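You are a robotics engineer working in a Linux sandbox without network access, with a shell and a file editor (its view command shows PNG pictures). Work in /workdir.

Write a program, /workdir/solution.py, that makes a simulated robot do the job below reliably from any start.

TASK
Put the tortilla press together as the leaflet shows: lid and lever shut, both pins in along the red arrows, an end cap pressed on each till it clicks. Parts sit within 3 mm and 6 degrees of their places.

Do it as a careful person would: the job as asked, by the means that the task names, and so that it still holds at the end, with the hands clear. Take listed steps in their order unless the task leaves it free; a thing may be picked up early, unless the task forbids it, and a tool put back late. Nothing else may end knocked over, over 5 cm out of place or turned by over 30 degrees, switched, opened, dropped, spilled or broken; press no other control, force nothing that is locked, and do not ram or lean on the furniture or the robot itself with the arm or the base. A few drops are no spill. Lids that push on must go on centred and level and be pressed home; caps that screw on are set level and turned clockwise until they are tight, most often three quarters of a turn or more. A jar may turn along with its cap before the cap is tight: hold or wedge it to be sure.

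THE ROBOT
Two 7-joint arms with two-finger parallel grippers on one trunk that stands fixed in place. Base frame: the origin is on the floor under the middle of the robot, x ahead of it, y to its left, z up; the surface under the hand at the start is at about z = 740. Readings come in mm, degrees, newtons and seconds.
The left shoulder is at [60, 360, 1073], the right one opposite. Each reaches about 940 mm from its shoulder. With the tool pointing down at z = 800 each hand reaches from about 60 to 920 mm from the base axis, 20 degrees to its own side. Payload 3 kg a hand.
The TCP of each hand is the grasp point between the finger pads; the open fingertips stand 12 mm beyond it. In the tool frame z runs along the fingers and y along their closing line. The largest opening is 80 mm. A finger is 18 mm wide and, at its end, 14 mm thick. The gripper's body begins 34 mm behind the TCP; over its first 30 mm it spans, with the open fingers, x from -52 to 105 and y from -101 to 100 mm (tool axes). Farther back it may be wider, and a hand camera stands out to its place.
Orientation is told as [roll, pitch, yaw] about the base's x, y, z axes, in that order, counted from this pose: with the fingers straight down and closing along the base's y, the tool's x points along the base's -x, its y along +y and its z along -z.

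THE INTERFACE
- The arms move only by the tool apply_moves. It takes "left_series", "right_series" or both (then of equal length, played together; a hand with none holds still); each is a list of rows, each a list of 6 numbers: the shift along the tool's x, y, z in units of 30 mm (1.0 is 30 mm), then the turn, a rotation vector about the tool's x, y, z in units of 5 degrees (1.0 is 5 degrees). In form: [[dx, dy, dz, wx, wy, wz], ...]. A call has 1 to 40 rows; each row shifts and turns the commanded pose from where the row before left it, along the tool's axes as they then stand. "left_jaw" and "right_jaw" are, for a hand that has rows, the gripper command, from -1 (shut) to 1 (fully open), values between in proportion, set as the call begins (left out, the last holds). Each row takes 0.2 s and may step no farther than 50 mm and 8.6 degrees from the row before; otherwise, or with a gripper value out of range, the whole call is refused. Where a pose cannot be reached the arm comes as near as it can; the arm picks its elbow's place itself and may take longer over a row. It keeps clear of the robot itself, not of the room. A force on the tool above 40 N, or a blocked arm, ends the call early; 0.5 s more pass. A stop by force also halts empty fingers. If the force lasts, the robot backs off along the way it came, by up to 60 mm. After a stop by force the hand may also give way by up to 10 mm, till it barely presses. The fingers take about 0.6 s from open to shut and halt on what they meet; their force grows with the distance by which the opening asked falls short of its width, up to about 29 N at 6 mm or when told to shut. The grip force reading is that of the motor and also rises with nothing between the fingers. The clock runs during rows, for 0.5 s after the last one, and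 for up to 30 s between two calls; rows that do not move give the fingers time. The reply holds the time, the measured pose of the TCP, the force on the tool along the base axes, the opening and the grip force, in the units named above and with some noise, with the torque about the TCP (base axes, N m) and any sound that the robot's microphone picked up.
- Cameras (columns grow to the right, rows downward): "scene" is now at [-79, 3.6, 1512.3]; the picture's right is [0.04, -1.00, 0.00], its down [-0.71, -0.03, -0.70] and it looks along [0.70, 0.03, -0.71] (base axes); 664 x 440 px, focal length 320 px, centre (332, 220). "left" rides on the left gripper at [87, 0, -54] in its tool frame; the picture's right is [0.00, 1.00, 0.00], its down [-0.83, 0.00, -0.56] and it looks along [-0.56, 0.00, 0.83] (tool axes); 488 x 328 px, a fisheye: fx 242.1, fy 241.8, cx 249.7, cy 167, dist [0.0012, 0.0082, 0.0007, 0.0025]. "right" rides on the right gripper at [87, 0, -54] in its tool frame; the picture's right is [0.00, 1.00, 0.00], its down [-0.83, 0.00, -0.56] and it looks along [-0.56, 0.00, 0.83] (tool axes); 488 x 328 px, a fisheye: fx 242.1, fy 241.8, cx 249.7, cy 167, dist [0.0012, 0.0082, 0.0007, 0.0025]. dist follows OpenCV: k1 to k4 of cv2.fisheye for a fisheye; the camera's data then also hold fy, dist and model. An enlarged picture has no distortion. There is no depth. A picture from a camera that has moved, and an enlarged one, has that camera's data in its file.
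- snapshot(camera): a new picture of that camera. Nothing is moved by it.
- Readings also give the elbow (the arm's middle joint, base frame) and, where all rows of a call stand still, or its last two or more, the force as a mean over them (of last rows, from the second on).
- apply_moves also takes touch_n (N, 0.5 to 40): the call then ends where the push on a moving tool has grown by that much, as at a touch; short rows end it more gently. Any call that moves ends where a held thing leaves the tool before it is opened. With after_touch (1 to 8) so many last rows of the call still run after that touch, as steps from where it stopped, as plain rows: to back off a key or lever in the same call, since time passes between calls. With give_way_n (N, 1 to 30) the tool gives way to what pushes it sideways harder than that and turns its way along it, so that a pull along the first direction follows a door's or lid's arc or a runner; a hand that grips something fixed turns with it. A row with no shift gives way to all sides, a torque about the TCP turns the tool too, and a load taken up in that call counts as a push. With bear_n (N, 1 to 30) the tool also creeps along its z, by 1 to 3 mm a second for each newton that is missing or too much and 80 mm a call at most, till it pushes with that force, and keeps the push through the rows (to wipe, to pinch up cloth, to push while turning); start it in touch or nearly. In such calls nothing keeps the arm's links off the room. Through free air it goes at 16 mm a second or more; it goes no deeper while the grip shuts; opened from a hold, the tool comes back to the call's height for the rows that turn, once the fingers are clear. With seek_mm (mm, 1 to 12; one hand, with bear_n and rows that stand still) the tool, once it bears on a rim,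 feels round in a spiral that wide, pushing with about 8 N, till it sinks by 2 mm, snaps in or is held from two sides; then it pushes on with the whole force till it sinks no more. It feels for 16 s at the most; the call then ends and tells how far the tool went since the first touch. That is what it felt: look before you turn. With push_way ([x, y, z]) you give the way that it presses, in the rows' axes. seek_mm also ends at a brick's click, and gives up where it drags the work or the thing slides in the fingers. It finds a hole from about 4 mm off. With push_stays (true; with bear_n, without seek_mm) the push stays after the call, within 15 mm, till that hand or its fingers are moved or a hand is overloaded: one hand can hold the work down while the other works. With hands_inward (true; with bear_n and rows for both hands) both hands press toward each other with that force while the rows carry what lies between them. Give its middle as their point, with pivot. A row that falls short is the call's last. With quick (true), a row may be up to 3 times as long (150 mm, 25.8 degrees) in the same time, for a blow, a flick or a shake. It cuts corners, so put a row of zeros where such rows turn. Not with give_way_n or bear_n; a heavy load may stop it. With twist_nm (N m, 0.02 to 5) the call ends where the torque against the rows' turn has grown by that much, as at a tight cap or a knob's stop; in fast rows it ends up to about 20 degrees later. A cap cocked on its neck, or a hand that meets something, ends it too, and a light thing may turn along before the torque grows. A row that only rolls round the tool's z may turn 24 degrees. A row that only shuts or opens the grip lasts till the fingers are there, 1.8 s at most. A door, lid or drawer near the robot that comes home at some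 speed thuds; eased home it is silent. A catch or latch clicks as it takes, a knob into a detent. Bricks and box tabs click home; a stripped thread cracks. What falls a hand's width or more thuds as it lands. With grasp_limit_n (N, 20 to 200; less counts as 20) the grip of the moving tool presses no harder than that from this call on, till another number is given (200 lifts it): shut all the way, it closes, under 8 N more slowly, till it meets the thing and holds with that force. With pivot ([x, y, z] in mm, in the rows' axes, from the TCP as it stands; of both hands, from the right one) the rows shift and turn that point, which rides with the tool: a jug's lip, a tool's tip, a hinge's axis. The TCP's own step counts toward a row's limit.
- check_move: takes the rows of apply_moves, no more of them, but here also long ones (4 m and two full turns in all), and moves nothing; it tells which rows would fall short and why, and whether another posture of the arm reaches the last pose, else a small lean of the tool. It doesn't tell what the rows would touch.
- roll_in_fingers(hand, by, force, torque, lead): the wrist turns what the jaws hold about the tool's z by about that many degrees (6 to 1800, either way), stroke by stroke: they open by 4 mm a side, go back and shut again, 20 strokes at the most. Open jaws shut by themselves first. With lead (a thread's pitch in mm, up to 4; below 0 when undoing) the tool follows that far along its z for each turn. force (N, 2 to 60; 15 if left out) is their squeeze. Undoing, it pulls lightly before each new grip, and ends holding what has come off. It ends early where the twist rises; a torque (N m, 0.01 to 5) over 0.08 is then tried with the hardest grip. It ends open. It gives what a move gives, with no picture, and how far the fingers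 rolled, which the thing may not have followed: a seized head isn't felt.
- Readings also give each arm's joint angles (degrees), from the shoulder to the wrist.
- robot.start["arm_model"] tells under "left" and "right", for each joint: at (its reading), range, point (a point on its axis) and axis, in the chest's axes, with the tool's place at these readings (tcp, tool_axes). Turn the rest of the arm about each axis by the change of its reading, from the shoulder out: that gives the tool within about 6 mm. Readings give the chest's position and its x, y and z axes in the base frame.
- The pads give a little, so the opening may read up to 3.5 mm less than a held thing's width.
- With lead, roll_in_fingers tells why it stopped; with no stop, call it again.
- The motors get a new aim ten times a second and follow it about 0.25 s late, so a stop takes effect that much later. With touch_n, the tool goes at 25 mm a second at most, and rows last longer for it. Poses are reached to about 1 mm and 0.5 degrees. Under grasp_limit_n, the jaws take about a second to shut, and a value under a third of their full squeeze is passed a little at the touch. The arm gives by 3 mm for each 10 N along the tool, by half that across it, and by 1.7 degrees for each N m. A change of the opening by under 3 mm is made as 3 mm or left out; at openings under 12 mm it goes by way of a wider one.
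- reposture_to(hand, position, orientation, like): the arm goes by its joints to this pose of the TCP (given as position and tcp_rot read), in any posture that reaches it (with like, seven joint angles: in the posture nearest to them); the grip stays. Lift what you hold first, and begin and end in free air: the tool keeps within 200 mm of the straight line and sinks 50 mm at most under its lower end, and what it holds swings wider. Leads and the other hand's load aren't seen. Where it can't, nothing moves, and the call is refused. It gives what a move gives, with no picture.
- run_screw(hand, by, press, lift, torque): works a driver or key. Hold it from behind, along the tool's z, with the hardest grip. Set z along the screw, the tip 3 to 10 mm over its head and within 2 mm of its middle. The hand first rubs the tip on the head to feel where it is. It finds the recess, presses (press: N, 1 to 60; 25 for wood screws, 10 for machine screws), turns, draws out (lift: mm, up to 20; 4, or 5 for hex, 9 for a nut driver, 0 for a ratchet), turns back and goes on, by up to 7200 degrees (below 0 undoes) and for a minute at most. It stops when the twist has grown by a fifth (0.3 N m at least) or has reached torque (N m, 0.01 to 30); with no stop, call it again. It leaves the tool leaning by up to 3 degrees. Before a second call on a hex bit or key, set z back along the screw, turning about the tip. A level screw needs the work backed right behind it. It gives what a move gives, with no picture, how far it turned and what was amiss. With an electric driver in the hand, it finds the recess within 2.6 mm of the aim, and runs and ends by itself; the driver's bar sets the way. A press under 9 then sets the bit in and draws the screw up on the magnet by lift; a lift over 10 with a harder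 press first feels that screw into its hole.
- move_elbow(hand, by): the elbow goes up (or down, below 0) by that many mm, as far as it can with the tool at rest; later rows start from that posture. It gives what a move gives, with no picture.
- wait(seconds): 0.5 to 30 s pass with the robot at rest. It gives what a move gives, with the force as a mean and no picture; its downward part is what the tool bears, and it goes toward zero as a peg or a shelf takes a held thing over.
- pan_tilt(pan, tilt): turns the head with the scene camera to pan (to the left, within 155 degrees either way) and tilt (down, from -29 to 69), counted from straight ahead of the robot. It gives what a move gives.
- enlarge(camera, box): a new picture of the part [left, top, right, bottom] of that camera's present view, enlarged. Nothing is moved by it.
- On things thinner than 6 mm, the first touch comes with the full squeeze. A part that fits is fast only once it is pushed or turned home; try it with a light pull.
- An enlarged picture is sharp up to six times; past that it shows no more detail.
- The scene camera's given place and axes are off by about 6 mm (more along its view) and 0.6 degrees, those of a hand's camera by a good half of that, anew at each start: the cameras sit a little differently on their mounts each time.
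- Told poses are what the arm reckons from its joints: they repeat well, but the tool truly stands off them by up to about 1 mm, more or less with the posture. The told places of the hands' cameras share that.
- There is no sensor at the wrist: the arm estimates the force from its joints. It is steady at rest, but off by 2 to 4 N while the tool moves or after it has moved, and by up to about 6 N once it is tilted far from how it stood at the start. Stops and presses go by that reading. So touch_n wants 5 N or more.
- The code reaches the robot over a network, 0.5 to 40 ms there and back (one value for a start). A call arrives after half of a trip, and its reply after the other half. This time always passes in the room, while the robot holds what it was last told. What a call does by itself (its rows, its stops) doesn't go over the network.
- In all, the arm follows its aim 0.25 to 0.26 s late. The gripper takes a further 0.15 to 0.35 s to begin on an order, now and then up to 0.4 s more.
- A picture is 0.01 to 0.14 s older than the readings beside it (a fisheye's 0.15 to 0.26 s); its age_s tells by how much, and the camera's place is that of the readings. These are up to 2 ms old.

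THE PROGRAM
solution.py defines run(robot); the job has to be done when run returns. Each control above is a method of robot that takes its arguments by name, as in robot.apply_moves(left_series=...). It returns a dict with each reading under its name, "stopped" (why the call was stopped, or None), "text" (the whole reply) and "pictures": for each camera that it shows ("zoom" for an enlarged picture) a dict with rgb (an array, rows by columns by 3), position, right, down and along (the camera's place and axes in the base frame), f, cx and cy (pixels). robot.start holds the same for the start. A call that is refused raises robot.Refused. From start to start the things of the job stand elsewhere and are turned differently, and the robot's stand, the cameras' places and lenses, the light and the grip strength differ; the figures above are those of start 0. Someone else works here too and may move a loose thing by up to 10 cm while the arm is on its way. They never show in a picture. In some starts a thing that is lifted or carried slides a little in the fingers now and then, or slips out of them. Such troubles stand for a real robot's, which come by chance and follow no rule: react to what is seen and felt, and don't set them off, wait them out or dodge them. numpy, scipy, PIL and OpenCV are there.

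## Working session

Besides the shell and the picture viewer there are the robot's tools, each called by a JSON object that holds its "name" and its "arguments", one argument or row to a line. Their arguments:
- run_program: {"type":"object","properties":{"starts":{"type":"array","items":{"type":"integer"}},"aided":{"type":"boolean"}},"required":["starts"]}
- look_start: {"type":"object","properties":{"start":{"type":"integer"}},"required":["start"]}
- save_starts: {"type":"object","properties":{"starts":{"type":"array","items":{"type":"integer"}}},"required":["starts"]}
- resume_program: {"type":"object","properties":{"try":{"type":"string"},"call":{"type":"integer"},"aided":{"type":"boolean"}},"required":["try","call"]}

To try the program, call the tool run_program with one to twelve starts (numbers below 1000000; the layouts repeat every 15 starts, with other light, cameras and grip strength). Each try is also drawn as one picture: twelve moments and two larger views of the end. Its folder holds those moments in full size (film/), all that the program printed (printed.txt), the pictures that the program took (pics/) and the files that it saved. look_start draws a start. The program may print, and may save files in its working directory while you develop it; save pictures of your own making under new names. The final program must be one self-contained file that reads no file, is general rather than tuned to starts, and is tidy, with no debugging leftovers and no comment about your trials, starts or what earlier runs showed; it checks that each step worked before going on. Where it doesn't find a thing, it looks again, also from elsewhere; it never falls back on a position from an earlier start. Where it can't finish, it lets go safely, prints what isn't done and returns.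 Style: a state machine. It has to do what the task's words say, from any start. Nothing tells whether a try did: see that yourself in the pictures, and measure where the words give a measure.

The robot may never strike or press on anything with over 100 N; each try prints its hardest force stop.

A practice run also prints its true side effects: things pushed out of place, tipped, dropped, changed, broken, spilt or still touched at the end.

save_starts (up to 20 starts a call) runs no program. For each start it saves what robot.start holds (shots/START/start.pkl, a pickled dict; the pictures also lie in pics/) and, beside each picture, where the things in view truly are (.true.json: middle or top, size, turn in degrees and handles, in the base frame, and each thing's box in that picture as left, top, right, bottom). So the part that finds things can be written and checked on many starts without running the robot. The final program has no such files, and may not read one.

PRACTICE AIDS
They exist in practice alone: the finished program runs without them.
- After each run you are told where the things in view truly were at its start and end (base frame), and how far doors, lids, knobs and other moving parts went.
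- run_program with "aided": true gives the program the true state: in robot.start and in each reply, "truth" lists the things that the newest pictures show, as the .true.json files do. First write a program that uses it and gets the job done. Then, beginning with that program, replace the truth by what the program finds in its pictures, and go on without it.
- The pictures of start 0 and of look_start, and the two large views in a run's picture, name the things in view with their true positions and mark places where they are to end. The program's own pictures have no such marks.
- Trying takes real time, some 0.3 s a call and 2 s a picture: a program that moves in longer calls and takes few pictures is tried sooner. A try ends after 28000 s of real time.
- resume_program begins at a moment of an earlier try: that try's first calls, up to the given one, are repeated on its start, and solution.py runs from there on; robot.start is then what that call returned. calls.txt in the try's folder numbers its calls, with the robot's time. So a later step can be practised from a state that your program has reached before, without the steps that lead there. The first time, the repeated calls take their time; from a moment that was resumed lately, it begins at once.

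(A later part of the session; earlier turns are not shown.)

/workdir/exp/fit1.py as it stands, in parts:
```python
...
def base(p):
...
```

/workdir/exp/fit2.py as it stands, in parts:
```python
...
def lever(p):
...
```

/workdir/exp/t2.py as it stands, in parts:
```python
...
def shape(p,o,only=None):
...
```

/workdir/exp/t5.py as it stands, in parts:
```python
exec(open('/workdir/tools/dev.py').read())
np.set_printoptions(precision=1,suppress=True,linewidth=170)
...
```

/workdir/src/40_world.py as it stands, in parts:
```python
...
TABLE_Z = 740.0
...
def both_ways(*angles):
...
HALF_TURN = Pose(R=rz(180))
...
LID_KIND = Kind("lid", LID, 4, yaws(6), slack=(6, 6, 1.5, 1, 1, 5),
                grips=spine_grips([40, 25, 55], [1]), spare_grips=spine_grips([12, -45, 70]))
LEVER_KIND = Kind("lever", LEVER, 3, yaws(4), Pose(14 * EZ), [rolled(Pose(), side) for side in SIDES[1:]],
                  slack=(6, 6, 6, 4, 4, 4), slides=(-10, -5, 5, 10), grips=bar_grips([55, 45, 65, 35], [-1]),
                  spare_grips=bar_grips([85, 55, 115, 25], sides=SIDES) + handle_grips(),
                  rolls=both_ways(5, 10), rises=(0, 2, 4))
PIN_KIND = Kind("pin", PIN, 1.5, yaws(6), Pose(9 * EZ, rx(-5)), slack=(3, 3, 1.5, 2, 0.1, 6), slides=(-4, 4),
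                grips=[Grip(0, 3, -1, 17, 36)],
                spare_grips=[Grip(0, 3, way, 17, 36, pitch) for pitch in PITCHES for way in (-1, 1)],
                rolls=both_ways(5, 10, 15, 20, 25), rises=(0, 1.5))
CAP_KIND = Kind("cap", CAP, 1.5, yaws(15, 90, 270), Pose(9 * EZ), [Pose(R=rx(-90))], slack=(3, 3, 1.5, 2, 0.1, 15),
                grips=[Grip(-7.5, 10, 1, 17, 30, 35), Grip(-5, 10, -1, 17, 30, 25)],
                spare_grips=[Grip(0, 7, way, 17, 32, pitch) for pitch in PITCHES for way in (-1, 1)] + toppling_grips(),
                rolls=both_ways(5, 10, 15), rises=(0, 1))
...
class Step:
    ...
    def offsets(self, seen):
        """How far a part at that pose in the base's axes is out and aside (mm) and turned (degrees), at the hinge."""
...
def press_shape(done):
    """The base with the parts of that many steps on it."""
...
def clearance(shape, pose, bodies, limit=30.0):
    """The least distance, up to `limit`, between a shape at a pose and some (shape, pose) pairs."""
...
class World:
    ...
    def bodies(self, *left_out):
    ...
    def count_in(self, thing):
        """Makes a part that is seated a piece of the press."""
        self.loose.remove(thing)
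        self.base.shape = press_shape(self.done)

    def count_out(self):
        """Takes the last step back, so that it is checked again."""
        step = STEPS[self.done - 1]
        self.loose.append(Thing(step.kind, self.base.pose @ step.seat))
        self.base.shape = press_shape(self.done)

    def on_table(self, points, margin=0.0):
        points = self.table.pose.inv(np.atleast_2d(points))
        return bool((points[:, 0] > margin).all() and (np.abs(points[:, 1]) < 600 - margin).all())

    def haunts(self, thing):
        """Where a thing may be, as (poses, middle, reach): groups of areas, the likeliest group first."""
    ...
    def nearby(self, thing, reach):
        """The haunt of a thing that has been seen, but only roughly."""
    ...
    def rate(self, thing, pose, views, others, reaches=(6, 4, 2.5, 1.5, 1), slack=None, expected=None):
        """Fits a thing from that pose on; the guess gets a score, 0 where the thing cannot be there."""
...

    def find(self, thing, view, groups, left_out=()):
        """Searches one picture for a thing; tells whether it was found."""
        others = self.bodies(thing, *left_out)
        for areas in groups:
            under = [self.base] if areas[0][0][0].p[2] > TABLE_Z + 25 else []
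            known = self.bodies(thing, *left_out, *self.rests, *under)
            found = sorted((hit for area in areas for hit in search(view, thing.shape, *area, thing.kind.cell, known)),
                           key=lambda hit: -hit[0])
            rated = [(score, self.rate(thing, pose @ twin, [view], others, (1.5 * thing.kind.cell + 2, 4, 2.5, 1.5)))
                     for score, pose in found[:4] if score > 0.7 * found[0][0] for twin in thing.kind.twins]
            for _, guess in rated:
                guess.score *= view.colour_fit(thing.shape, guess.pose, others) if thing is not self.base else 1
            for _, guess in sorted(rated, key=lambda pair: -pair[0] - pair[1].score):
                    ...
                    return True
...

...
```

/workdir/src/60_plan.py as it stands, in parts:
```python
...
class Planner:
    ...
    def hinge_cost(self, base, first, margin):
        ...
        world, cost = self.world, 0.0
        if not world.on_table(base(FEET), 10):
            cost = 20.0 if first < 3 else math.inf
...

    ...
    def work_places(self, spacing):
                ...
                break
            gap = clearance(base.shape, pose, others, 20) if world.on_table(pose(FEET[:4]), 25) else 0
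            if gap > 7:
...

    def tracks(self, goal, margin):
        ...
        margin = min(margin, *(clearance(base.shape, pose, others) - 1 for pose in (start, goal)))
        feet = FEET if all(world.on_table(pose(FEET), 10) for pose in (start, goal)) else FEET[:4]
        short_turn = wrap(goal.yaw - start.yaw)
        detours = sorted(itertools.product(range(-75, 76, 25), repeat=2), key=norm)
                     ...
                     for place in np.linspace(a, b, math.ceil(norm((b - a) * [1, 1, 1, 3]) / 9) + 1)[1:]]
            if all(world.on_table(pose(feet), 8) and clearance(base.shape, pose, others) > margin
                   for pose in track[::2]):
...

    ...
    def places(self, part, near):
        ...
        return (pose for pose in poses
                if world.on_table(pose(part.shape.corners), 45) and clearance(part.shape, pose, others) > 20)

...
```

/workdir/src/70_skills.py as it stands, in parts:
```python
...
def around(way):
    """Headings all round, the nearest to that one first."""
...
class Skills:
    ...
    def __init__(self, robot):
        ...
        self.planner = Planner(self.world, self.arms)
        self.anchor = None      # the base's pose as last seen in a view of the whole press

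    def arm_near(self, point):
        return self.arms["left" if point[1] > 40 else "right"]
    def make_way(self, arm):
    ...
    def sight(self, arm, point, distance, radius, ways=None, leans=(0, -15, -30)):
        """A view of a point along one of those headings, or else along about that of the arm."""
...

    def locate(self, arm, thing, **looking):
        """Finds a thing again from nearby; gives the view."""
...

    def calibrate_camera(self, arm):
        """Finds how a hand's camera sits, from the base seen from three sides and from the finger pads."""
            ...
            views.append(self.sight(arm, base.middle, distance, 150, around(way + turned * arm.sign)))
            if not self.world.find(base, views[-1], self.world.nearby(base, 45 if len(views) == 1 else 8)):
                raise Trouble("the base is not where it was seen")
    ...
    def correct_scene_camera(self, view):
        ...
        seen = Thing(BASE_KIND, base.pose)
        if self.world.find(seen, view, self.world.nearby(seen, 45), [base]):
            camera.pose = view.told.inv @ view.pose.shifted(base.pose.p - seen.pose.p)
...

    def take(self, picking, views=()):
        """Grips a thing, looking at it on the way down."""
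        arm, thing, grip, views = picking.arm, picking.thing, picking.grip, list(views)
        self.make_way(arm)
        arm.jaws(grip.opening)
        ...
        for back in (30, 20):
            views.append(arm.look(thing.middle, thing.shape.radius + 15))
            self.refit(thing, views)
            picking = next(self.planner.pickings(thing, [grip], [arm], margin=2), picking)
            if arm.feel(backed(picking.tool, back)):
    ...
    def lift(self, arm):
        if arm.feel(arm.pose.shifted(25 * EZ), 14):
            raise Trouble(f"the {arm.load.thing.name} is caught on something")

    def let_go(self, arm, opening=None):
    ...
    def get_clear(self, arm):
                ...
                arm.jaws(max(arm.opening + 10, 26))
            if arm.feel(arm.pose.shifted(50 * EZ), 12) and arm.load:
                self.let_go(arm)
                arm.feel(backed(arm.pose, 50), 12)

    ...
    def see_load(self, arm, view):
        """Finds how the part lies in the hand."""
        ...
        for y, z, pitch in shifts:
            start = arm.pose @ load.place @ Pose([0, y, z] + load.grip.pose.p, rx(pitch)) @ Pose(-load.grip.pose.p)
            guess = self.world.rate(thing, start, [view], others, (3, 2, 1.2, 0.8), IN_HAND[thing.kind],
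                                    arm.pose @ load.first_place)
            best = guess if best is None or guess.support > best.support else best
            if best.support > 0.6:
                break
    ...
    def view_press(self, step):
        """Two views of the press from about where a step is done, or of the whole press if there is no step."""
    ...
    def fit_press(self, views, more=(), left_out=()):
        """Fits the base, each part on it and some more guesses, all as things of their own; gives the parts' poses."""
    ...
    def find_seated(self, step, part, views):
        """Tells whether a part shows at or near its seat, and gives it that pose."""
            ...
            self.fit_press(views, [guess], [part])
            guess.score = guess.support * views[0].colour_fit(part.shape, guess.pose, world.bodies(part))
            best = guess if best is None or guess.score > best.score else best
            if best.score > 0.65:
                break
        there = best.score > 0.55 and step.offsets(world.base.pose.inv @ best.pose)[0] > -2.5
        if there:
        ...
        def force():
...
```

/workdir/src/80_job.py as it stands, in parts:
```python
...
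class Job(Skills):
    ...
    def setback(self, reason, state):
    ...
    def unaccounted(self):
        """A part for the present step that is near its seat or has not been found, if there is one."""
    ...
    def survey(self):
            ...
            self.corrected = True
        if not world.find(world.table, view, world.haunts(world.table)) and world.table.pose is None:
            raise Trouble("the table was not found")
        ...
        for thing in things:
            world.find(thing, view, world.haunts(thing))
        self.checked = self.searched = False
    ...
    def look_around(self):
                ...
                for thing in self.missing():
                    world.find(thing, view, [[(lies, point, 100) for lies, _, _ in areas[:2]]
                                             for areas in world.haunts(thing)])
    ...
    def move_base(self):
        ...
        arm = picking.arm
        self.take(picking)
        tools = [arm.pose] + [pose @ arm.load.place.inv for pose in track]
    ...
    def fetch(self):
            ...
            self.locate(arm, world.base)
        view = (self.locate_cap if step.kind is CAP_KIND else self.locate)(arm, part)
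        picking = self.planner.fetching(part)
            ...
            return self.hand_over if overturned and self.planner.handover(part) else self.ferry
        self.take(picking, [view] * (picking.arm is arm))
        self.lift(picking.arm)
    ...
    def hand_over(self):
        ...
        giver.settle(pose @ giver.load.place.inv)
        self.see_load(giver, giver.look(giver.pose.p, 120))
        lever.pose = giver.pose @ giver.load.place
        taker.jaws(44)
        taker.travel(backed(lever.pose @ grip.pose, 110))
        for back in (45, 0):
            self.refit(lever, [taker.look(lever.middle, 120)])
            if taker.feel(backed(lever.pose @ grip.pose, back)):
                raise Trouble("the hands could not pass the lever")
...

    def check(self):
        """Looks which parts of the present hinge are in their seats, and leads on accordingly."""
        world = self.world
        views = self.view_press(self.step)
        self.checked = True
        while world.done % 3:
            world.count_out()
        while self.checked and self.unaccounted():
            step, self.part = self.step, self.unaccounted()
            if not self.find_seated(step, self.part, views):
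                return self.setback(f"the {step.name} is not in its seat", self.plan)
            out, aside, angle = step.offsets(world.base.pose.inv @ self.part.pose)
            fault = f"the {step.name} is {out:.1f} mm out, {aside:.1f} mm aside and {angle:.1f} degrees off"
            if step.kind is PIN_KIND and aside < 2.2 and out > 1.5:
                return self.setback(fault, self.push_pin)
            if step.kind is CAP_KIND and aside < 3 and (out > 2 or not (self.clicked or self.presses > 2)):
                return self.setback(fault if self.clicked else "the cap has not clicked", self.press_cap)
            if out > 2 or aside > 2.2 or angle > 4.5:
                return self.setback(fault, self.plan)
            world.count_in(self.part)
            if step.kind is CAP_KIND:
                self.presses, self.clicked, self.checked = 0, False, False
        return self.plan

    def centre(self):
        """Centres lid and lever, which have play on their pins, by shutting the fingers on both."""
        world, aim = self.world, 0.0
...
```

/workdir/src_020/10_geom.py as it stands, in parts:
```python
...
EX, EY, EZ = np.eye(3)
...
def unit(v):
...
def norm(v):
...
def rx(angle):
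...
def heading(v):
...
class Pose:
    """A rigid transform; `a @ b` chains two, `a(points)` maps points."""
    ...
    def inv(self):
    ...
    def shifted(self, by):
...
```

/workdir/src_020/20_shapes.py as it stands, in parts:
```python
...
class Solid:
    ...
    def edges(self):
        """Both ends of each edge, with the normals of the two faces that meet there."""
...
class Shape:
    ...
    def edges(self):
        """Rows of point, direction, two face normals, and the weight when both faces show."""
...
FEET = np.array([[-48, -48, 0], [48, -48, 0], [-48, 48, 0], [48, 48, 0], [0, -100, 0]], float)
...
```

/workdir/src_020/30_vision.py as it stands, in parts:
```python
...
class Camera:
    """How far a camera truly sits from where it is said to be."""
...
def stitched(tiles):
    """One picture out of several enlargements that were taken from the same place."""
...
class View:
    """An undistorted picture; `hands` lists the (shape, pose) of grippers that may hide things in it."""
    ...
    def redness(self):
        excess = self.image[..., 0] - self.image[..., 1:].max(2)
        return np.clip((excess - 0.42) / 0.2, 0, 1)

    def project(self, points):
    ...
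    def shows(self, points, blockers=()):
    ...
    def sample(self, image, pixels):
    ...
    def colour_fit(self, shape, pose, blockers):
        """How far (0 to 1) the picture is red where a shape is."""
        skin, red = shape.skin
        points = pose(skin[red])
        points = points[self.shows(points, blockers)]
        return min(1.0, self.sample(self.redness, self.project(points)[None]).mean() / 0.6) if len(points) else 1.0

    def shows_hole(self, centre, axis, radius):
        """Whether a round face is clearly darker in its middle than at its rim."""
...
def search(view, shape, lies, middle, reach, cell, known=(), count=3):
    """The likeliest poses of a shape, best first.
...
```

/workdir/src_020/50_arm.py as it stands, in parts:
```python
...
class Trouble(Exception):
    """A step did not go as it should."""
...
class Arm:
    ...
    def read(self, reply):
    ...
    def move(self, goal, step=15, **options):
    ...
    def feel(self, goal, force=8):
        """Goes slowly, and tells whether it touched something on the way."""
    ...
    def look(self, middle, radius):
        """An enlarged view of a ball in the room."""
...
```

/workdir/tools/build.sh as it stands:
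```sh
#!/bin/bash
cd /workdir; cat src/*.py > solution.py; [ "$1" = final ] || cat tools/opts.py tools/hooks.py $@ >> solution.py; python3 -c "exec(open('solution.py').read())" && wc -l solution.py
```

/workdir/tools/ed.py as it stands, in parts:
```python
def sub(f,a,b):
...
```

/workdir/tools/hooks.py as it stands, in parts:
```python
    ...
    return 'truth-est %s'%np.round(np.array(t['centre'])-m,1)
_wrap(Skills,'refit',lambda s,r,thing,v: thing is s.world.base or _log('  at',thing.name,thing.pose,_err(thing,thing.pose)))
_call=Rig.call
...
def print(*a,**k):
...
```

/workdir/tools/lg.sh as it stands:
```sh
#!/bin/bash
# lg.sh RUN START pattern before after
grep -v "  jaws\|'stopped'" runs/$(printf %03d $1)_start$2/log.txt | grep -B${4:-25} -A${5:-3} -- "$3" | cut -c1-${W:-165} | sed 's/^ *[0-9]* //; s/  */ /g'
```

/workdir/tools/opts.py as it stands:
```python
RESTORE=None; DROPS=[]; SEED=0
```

View /workdir/v/a.png

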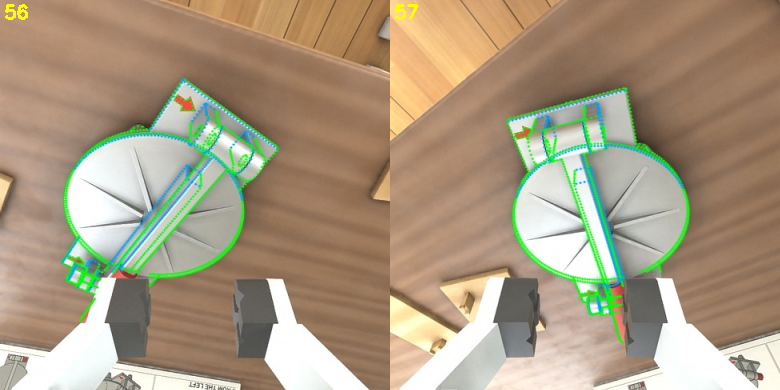

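```bash
cd /workdir && python3 - <<'E'
import sys; sys.path.insert(0,'tools')
from ed import sub
V='src/30_vision.py'
sub(V,'''        return np.clip((excess - 0.42) / 0.2, 0, 1)''','''        return np.clip((excess - 0.38) / 0.2, 0, 1)''')
sub(V,'''        """How far (0 to 1) the picture is red where a shape is."""
        skin, red = shape.skin
        points = pose(skin[red])
        points = points[self.shows(points, blockers)]
        return min(1.0, self.sample(self.redness, self.project(points)[None]).mean() / 0.6) if len(points) else 1.0
''','''        """How far (0 to 1) the picture is red where a shape is; 1 where too little of that shows."""
        skin, red = shape.skin
        points = pose(skin[red])
        points = points[self.shows(points, blockers)]
        if len(points) <= 0.3 * red.sum():
            return 1.0
        return min(1.0, self.sample(self.redness, self.project(points)[None]).mean() / 0.5)
''')
W='src/40_world.py'
sub(W,'''    def on_table(self, points, margin=0.0):
        points = self.table.pose.inv(np.atleast_2d(points))
        return bool((points[:, 0] > margin).all() and (np.abs(points[:, 1]) < 600 - margin).all())
''','''    def inside(self, points):
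        """How far some points stay inside the table's front and side edges."""
        x, y, _ = self.table.pose.inv(np.atleast_2d(points)).T
        return min(x.min(), 600 - np.abs(y).max())
''')
a=open(W).read(); i=a.index('    def find(self')
a=a[:i]+'''    def refine(self, thing, pose, views, others):
        """The best fit of a thing about that pose, also from a bit farther along its length."""
        return max((self.rate(thing, pose @ Pose(slide * EY), views, others, (4, 2.5, 1.5, 1))
                    for slide in (0, *thing.kind.slides)), key=lambda guess: guess.score)

    def find(self, thing, views, groups, left_out=()):
        """Searches the first view for a thing, and tries what is like it on all views; tells whether it was found."""
        kind, others = thing.kind, self.bodies(thing, *left_out)
        for areas in groups:
            under = [self.base] if areas[0][0][0].p[2] > TABLE_Z + 25 else []
            known = self.bodies(thing, *left_out, *self.rests, *under)
            hits = sorted((hit for area in areas for hit in search(views[0], thing.shape, *area, kind.cell, known)),
                          key=lambda hit: -hit[0])
            rated = []
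            for (likeness, pose), twin in itertools.product(hits[:4], kind.twins):
                if likeness > 0.7 * hits[0][0]:
                    guess = self.rate(thing, pose @ twin, views, others, (2.5 * kind.cell + 2, 1.5 * kind.cell + 2, 4, 2.5, 1.5))
                    guess = self.refine(thing, guess.pose, views, others) if len(views) > 1 else guess
                    if thing in self.loose:
                        guess.score *= views[0].colour_fit(thing.shape, guess.pose, others)
                    rated.append((likeness + guess.score, guess))
            for _, guess in sorted(rated, key=lambda pair: -pair[0]):
                if guess.score > kind.enough and (thing is self.table or self.may_be(thing, guess.pose, others)):
                    thing.pose = guess.pose
                    return True
        return False

    def may_be(self, thing, pose, others):
        return self.inside(pose(thing.shape.middle)) > 0 and clearance(thing.shape, pose, others) > -9
'''
a=a.replace("(2.5 * kind.cell + 2, 1.5 * kind.cell + 2, 4, 2.5, 1.5)","(1.5 * kind.cell + 2,) * len(views) + (4, 2.5, 1.5)")
open(W,'w').write(a)

P='src/60_plan.py'
sub(P,"if not world.on_table(base(FEET), 10):","if world.inside(base(FEET)) < 10:")
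sub(P,"if world.on_table(pose(FEET[:4]), 25) else 0","if world.inside(pose(FEET[:4])) > 25 else 0")
sub(P,"""        feet = FEET if all(world.on_table(pose(FEET), 10) for pose in (start, goal)) else FEET[:4]
""","""        feet = FEET if all(world.inside(pose(FEET)) > 10 for pose in (start, goal)) else FEET[:4]
        brink = min(8, world.inside(start(feet)) - 2)
""")
sub(P,"if all(world.on_table(pose(feet), 8) and clearance","if all(world.inside(pose(feet)) > brink and clearance")
sub(P,"if world.on_table(pose(part.shape.corners), 45) and","if world.inside(pose(part.shape.corners)) > 45 and")

S='src/70_skills.py'
a=open(S).read(); i=a.index('    def locate(self'); j=a.index('    def calibrate_camera')
a=a[:i]+'''    def locate(self, arm, thing, ways=None, leans=(0, -15, -30)):
        """Finds a thing again from nearby, a long part from two sides."""
        self.make_way(arm)
        radius, lengthwise = thing.shape.radius + 35, heading(thing.pose.R[:, 1])
        self.views = [self.sight(arm, thing.middle, 130 + radius, radius, ways, leans)]
        if thing.kind.slides:
            first = heading(self.views[0].pose.R[:, 2])
            ways = sorted((first + turned for turned in (70, -70, 100, -100, 45, -45)),
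                          key=lambda way: abs(math.cos(math.radians(way - lengthwise))))
            self.views.append(self.sight(arm, thing.middle, 130 + radius, radius, ways + around(first)))
        if not self.world.find(thing, self.views, self.world.nearby(thing, 30)):
            raise Trouble(f"the {thing.name} is not where it was seen")
        self.refit(thing)

    def locate_cap(self, arm, cap):
        """Finds a cap again, and sees which of its ends is open."""
        for _ in range(3):
            axis = heading(cap.pose.R[:, 1])
            self.locate(arm, cap, [axis + end + turned for turned in both_ways(15, 30) for end in (180, 0)], (8, 0, 16))
            if abs(cap.pose.R[2, 1]) > 0.7:
                cap.pose = Pose(cap.pose.p, rx(-90))
                return
            view = self.views[0]
            facing = unit(cap.pose.inv(view.pose.p))[1]
            if abs(facing) > 0.42:
                if view.shows_hole(cap.pose(8 * np.sign(facing) * EY), cap.pose.R[:, 1], 9) != (facing > 0):
                    cap.pose = cap.pose @ HALF_TURN
                    self.refit(cap)
                return
        raise Trouble("the ends of the cap could not be seen")

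    def refit(self, thing):
        """Makes a thing's pose exact by the views that were taken of it; the last one has to bear it out."""
        if thing is self.world.base:
            self.fit_press(self.views[-1:])
            return
        others = self.world.bodies(thing)
        guess = self.world.refine(thing, thing.pose, self.views, others)
        guess = self.world.rate(thing, guess.pose, self.views[-1:], others, (1.5, 1), np.minimum(thing.kind.slack, 0.3))
        if guess.score < 0.52 or norm(guess.pose(thing.shape.middle) - thing.middle) > 12:
            raise Trouble(f"the {thing.name} is not where it was seen")
        thing.pose = guess.pose

'''+a[j:]
a=a.replace("""        self.anchor = None      # the base's pose as last seen in a view of the whole press
""","""        self.anchor = None      # the base's pose as last seen in a view of the whole press
        self.views = []         # of the thing that was last located
""")
a=a.replace("self.world.find(base, views[-1], ","self.world.find(base, views[-1:], ").replace("self.world.find(seen, view, ","self.world.find(seen, [view], ")
a=a.replace('''    def take(self, picking, views=()):
        """Grips a thing, looking at it on the way down."""
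        arm, thing, grip, views = picking.arm, picking.thing, picking.grip, list(views)
''','''    def take(self, picking):
        """Grips the thing that was last located, looking at it on the way down."""
        arm, thing, grip = picking.arm, picking.thing, picking.grip
''')
a=a.replace('''            views.append(arm.look(thing.middle, thing.shape.radius + 15))
            self.refit(thing, views)
''','''            self.views.append(arm.look(thing.middle, thing.shape.radius + 15))
            self.refit(thing)
''')
a=a.replace('''        if arm.feel(arm.pose.shifted(25 * EZ), 14):
            raise Trouble(f"the {arm.load.thing.name} is caught on something")
''','''        """Raises what a hand has gripped; puts it back if it is too heavy to have come up alone."""
        thing, start = arm.load.thing, arm.pose
        if arm.feel(start.shifted(25 * EZ), 14) or -arm.force[2] > (9.5 if thing.kind is LID_KIND else 6):
            arm.move(start, 3)
            self.let_go(arm)
            raise Trouble(f"the {thing.name} is caught on something")
''')
a=a.replace('''            if arm.feel(arm.pose.shifted(50 * EZ), 12) and arm.load:
                self.let_go(arm)
''','''            start = arm.pose
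            if (arm.feel(start.shifted(50 * EZ), 12) or arm.force[2] < -10) and arm.load:
                arm.move(start, 3)
                self.let_go(arm)
''')
a=a.replace('''            guess.score = guess.support * views[0].colour_fit(part.shape, guess.pose, world.bodies(part))
''','''            colours = [view.colour_fit(part.shape, guess.pose, world.bodies(part)) for view in views if step.small]
            guess.score = guess.support * min(colours, default=1) * min(1, guess.shown / 50)
''')
a=a.replace("there = best.score > 0.55","there = best.score > 0.5")
open(S,'w').write(a)

J='src/80_job.py'
a=open(J).read()
a=a.replace("world.find(world.table, view,","world.find(world.table, [view],").replace("world.find(thing, view, world.haunts","world.find(thing, [view], world.haunts").replace("world.find(thing, view, [[","world.find(thing, [view], [[")
a=a.replace("        view = (self.locate_cap if","        (self.locate_cap if").replace("self.take(picking, [view] * (picking.arm is arm))","self.take(picking)")
a=a.replace('''        for back in (45, 0):
            self.refit(lever, [taker.look(self.part.middle, 120)])''','XX')
a=a.replace('''            self.refit(lever, [taker.look(lever.middle, 120)])
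''','''            self.views.append(taker.look(lever.middle, 120))
            self.refit(lever)
''')
a=a.replace('''        self.see_load(giver, giver.look(giver.pose.p, 120))
''','''        self.views = [giver.look(giver.pose.p, 120)]
        self.see_load(giver, self.views[0])
''')
i=a.index('    def check(self)'); j=a.index('    def centre(self)')
a=a[:i]+'''    def check(self):
        """Looks whether the present part is in its seat, or else the one before it still is, and leads on accordingly."""
        world = self.world
        views = self.view_press(self.step)
        self.checked = True
        self.part = self.unaccounted()
        while self.part is None or not self.find_seated(self.step, self.part, views):
            if self.part:
                self.setback(f"the {self.step.name} is not in its seat", None)
            if world.done % 3 == 0:
                return self.plan
            self.part = world.count_out()
        step = self.step
        out, aside, angle = step.offsets(world.base.pose.inv @ self.part.pose)
        fault = f"the {step.name} is {out:.1f} mm out, {aside:.1f} mm aside and {angle:.1f} degrees off"
        if step.kind is PIN_KIND and out > 2.5:
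            return self.setback(fault, self.push_pin)
        if step.kind is CAP_KIND and (out > 2 or not (self.clicked or self.presses > 2)):
            return self.setback(fault if self.clicked else "the cap has not clicked", self.press_cap)
        if not step.small and (out > 2.5 or aside > 2.5 or angle > 4.5):
            return self.setback(fault, self.plan)
        world.count_in(self.part)
        self.presses, self.clicked = 0, False
        return self.plan

'''+a[j:]
open(J,'w').write(a)
sub(W,'''        """Takes the last step back, so that it is checked again."""''','''        """Takes the last step back, so that it is checked again; gives its part."""''')
sub(W,'''        self.base.shape = press_shape(self.done)

    def inside''','''        self.base.shape = press_shape(self.done)
        return self.loose[-1]

    def inside''')
H='tools/hooks.py'
sub(H,"lambda s,r,thing,v: thing is","lambda s,r,thing: thing is")
E
grep -n "find(" src/*.py exp/t5.py | grep -v "def find"
```

```text
src/70_skills.py:53:        if not self.world.find(thing, self.views, self.world.nearby(thing, 30)):
src/70_skills.py:94:            if not self.world.find(base, views[-1:], self.world.nearby(base, 45 if len(views) == 1 else 8)):
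src/70_skills.py:113:        if self.world.find(seen, [view], self.world.nearby(seen, 45), [base]):
src/80_job.py:62:        if not world.find(world.table, [view], world.haunts(world.table)) and world.table.pose is None:
src/80_job.py:68:            world.find(thing, [view], world.haunts(thing))
src/80_job.py:82:                    world.find(thing, [view], [[(lies, point, 100) for lies, _, _ in areas[:2]]
exp/t5.py:12:    for th in [W.table]+W.things: assert W.find(th,v,W.haunts(th)),th.name
```

```bash
cd /workdir && tools/build.sh && cat > /tmp/a.py <<'E'
exec(open('/workdir/tools/dev.py').read())
for s in (2,3,12,9):
    D=pickle.load(open('/workdir/data/e7_%d.pkl'%s,'rb')); E=D['log']; T=D['start']['truth']; W=World(); t=time.time()
    v=View(stitched([z for z in E if z['tag']=='survey']),Camera(6,.6)); o=''
    for th in [W.table]+W.things:
        ok=W.find(th,[v],W.haunts(th))
        if th.kind in (LEVER_KIND,CAP_KIND) or not ok: o+=' %s %s'%(th.name,th.pose)
    print(s,o,'%.0fs'%(time.time()-t))
E
python3 /tmp/a.py
```

```text
2124 solution.py
2  lever (780.3, -239.3, 750.4 | -1.2, -3.4, 100.6) cap (567.5, 320.8, 769.0 | 0.2, 0.0, 163.4) cap (584.7, 377.4, 767.8 | -89.7, 34.1, 165.2) 4s
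3  lever (827.8, -234.4, 756.7 | -153.6, -88.5, -39.8) cap (572.0, 323.5, 769.0 | -0.4, -0.0, 175.7) cap (565.4, 264.8, 769.1 | -0.3, -0.0, 173.2) 3s
12  lever (946.0, -270.8, 748.9 | -0.7, -3.5, 21.4) cap (618.3, 288.1, 769.0 | 0.2, -0.0, -179.8) cap (615.0, 229.0, 768.9 | 0.7, 0.0, 177.1) 3s
9  lever (885.4, -380.4, 744.1 | -0.8, -1.0, 12.3) cap (566.8, 272.9, 768.9 | -1.0, -0.0, 178.2) cap (569.9, 331.7, 768.9 | 0.7, 0.0, 177.0) 3s
```

{"name": "run_program", "arguments": {
  "starts": [6,12,4,5],
  "aided": true
}}

```text
start 6: the program ran to its end; ended at 879 s after 568 calls; force stops 0; side effects: none; picture: runs/022_start6/film.png
truly, at the start (base frame, mm): press base middle [808.0, 80.0, 776.0], turned -44.0 degrees; press lid middle [881.0, 397.0, 753.0], turned 71.0 degrees; press lever middle [795.0, -360.0, 756.0], turned -55.0 degrees; hinge pin middle [740.0, -129.0, 770.0], turned 6.0 degrees; hinge pin middle [810.0, -122.0, 770.0], turned 6.0 degrees; end cap middle [685.0, 375.0, 769.0], turned 163.0 degrees; end cap middle [668.0, 317.0, 769.0], turned 163.0 degrees; cap rest middle [677.0, 346.0, 751.0], turned -107.0 degrees; pin rest middle [775.0, -128.0, 755.0], turned -84.0 degrees; lever rest middle [827.0, -270.0, 751.0], turned -105.0 degrees
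truly, at the end (base frame, mm): press base middle [720.0, 99.0, 776.0], turned -109.0 degrees; press lid middle [735.0, 94.0, 781.0], turned -109.0 degrees; press lever middle [721.0, 99.0, 808.0], turned -109.0 degrees; hinge pin middle [813.0, 67.0, 782.0], turned -19.0 degrees; hinge pin middle [626.0, 132.0, 800.0], turned -19.0 degrees; end cap middle [637.0, 163.0, 800.0], turned 159.0 degrees; end cap middle [824.0, 98.0, 782.0], turned 161.0 degrees; cap rest middle [676.0, 346.0, 751.0], turned -107.0 degrees
Setback: the lever slipped out of the right hand.
Setback: the pin is not where it was seen.
The lid lies 0.2 mm and the lever 0.6 mm off the middle.
The press is put together.

start 12: the program ran to its end; ended at 887 s after 558 calls; force stops 0; side effects: none; picture: runs/022_start12/film.png
truly, at the start (base frame, mm): press base middle [699.0, 27.0, 776.0], turned 136.0 degrees; press lid middle [826.0, 324.0, 753.0], turned 122.0 degrees; press lever middle [919.0, -179.0, 756.0], turned 20.0 degrees; hinge pin middle [711.0, -190.0, 770.0], turned 1.0 degrees; hinge pin middle [781.0, -188.0, 770.0], turned 1.0 degrees; end cap middle [631.0, 292.0, 769.0], turned 176.0 degrees; end cap middle [627.0, 232.0, 769.0], turned 176.0 degrees; cap rest middle [629.0, 262.0, 751.0], turned -94.0 degrees; pin rest middle [746.0, -192.0, 755.0], turned -89.0 degrees; lever rest middle [800.0, -311.0, 751.0], turned -92.0 degrees
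truly, at the end (base frame, mm): press base middle [663.0, 76.0, 776.0], turned -111.0 degrees; press lid middle [677.0, 69.0, 781.0], turned -111.0 degrees; press lever middle [664.0, 76.0, 808.0], turned -111.0 degrees; hinge pin middle [755.0, 40.0, 782.0], turned -21.0 degrees; hinge pin middle [570.0, 111.0, 800.0], turned -21.0 degrees; end cap middle [582.0, 142.0, 800.0], turned 159.0 degrees; end cap middle [767.0, 71.0, 782.0], turned -21.0 degrees; cap rest middle [629.0, 262.0, 751.0], turned -93.0 degrees; blue salsa cup middle [369.0, 820.0, 763.0], turned 90.0 degrees
Setback: the lid is not where it was seen.
Setback: the lever had to be laid down elsewhere first.
The lid lies 0.7 mm and the lever 0.3 mm off the middle.
The press is put together.

start 4: the program ran to its end; ended at 741 s after 473 calls; force stops 0; side effects: none; picture: runs/022_start4/film.png
truly, at the start (base frame, mm): press base middle [741.0, 70.0, 776.0], turned -94.0 degrees; press lid middle [734.0, 292.0, 753.0], turned -175.0 degrees; press lever middle [654.0, -312.0, 756.0], turned -117.0 degrees; hinge pin middle [701.0, -109.0, 770.0], turned -17.0 degrees; hinge pin middle [768.0, -129.0, 770.0], turned -17.0 degrees; end cap middle [569.0, 359.0, 769.0], turned -173.0 degrees; end cap middle [577.0, 299.0, 769.0], turned -173.0 degrees; cap rest middle [574.0, 329.0, 751.0], turned -82.0 degrees; lever rest middle [710.0, -238.0, 751.0], turned -87.0 degrees; pin rest middle [733.0, -121.0, 755.0], turned -107.0 degrees
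truly, at the end (base frame, mm): press base middle [666.0, 81.0, 776.0], turned -108.0 degrees; press lid middle [681.0, 76.0, 781.0], turned -108.0 degrees; press lever middle [668.0, 81.0, 808.0], turned -108.0 degrees; hinge pin middle [760.0, 49.0, 782.0], turned -18.0 degrees; hinge pin middle [573.0, 113.0, 800.0], turned -18.0 degrees; end cap middle [583.0, 144.0, 800.0], turned 161.0 degrees; end cap middle [771.0, 81.0, 782.0], turned 161.0 degrees; cap rest middle [573.0, 329.0, 751.0], turned -83.0 degrees
The lid lies 0.0 mm and the lever 0.5 mm off the middle.
The press is put together.

start 5: the program ran to its end; ended at 735 s after 480 calls; force stops 0; side effects: none; picture: runs/022_start5/film.png
truly, at the start (base frame, mm): press base middle [697.0, 47.0, 776.0], turned 86.0 degrees; press lid middle [787.0, 282.0, 753.0], turned 50.0 degrees; press lever middle [830.0, -179.0, 758.0], turned 9.0 degrees; hinge pin middle [653.0, -136.0, 770.0], turned 19.0 degrees; hinge pin middle [720.0, -114.0, 770.0], turned 19.0 degrees; end cap middle [580.0, 319.0, 769.0], turned -179.0 degrees; end cap middle [581.0, 259.0, 769.0], turned -179.0 degrees; cap rest middle [581.0, 289.0, 751.0], turned -89.0 degrees; pin rest middle [687.0, -128.0, 755.0], turned -71.0 degrees; lever rest middle [757.0, -310.0, 751.0], turned -72.0 degrees
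truly, at the end (base frame, mm): press base middle [667.0, 43.0, 776.0], turned -99.0 degrees; press lid middle [683.0, 42.0, 781.0], turned -99.0 degrees; press lever middle [669.0, 43.0, 808.0], turned -99.0 degrees; hinge pin middle [570.0, 59.0, 800.0], turned -9.0 degrees; hinge pin middle [765.0, 29.0, 782.0], turned -9.0 degrees; end cap middle [575.0, 92.0, 800.0], turned 171.0 degrees; end cap middle [770.0, 61.0, 782.0], turned 171.0 degrees; cap rest middle [581.0, 289.0, 751.0], turned -89.0 degrees
The lid lies 0.8 mm and the lever 0.2 mm off the middle.
The press is put together.
```

```bash
cd /workdir && W=130 tools/lg.sh 22 12 "lid is not where" 5 0; grep "at lid" runs/022_start12/log.txt | tail -1; echo; W=130 tools/lg.sh 22 6 "pin is not where" 8 0; grep -A60 "pin is not where" runs/022_start6/log.txt | grep "at pin" | head -1;  W=130 tools/lg.sh 22 6 "slipped" 3 3; grep -A80 "slipped" runs/022_start6/log.txt | grep "at lever" | head -1
```

```text
 fit v[22] LID 0.88 1000mm d(0.2,0.1)
 at lid (838.3, 332.1, 740.8 | 0.2, 0.0, 121.9) truth-est [-0. -0.4 -0.8]
 feel left (804.5, 311.1, 797.9 | -180.0, -0.2, -148.1) e [0.4 0.7 0. ] F [-0.19 -0.31 -0.67]
 fit v[21, 22, 23] LID 0.61 2940mm d(0.2,0.1)
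 fit v[23] LID 0.08 912mm d(0.2,0.2)
>> Setback: the lid is not where it was seen.
  200   at lid (915.9, 322.2, 740.7 | 0.3, 0.1, 125.7) truth-est [-0.1  0.2 -0.8]

 fit v[68, 69] PIN 0.35 426mm d(5.5,2.6)
 fit v[68, 69] PIN 0.35 426mm d(2.7,2.4)
 fit v[68, 69] PIN 0.34 432mm d(3.6,2.0)
 fit v[68, 69] PIN 0.35 401mm d(2.8,5.0)
 fit v[68, 69] PIN 0.55 414mm d(0.0,0.1)
 fit v[68, 69] PIN 0.55 414mm d(4.0,0.2)
 fit v[68, 69] PIN 0.55 414mm d(4.0,0.1)
 fit v[69] PIN 0.51 213mm d(0.1,0.3)
>> Setback: the pin is not where it was seen.
  652   at pin (815.1, -150.8, 769.5 | 0.6, 0.1, 6.9) truth-est [-1.5 -1.5  0.2]
 at lever (713.7, -417.2, 750.5 | -1.0, -2.6, -55.2) truth-est [-1.3 -0.5 0.3]
 feel right (758.6, -384.6, 776.5 | -177.4, -1.0, -145.2) e [-0.3 0.3 0.1] F [-0.35 1.12 0.58]
 feel right (758.8, -385.5, 756.5 | -177.4, -1.0, -145.2) e [-0.1 -0.6 0.3] F [-0.74 0.6 -0.86]
>> Setback: the lever slipped out of the right hand.
RECOVER done 3 call 304
 feel right (758.9, -385.6, 831.9 | -177.5, -0.9, -145.2) e [-0.4 -0.8 -0.3] F [-0.73 1.64 -0.3 ]
SURVEY done 3 call 305
  507   at lever (711.1, -414.0, 750.9 | -1.5, -2.9, -62.6) truth-est [-1.5 -1.6  0.7]
```

```bash
cd /workdir && python3 tools/views.py 22_6 2 0.9 68 69; W=130 tools/lg.sh 22 6 "pin is not where" 34 0 | head -26
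```

```text
 fit v[64] BASE 0.53 142mm d(1.1,0.0)
 ears [0.3 1.1 0.5]
 fit v[65] LEVER 0.72 401mm d(0.3,0.1)
 load (-0.0, -0.6, 3.3 | -2.4, 0.1, -0.1)
 fit v[65] BASE 0.51 146mm d(0.8,0.0)
 ears [0.3 0.4 0.3]
 feel right (679.0, 114.3, 805.6 | -179.9, 2.4, 161.3) e [0.7 0.5 3. ] F [-2.03 0.22 3.58]
CHECK done 3 call 376
 travel right (623.7, 107.3, 938.2 | 180.0, 0.0, -163.8) e [-0.3 -0.5 0.7]
 travel right (629.2, 142.8, 938.2 | 180.0, 0.0, 146.2) e [-0.1 0.1 0.2]
 fit v[66, 67] BASE 0.71 1803mm d(0.6,0.1) LID 0.77 1317mm d(0.3,0.4) PIN 0.62 127mm d(0.4,0.0) CAP 0.00 0mm d(0.0,0.0) LE
 fit v[66, 67] BASE 0.71 1832mm d(0.2,0.0) LID 0.75 1320mm d(0.5,0.4) PIN 0.63 124mm d(0.5,0.1) CAP 0.00 0mm d(0.7,0.1) LE
 press (721.8, 99.4, 740.3 | 0.0, 0.0, -108.9) truth-est [-1.8 -0.7 -0.3] (0.0, 0.1, 27.9 | -0.0, 0.0, -0.7)
 seated lever True (0.9, -99.9, 61.0 | 0.0, -0.2, 0.6) [0. 1. 0.6]
PLAN done 4 call 382
FETCH done 4 call 382
 travel right (785.6, -129.3, 883.6 | -180.0, 0.0, -162.4) e [0.3 0.2 0.5]
 travel right (787.4, -108.5, 883.6 | 180.0, 0.0, 152.2) e [ 0.1 -0.5 0.1]
 fit v[68, 69] PIN 0.55 414mm d(1.1,1.4)
 fit v[68, 69] PIN 0.55 414mm d(0.5,0.1)
 fit v[68, 69] PIN 0.55 414mm d(3.9,0.2)
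 fit v[68, 69] PIN 0.55 414mm d(4.1,0.2)
 fit v[68, 69] PIN 0.47 430mm d(1.9,3.9)
 fit v[68, 69] PIN 0.48 433mm d(0.2,0.7)
 fit v[68, 69] PIN 0.48 430mm d(4.0,0.7)
 fit v[68, 69] PIN 0.43 413mm d(5.3,3.2)
```

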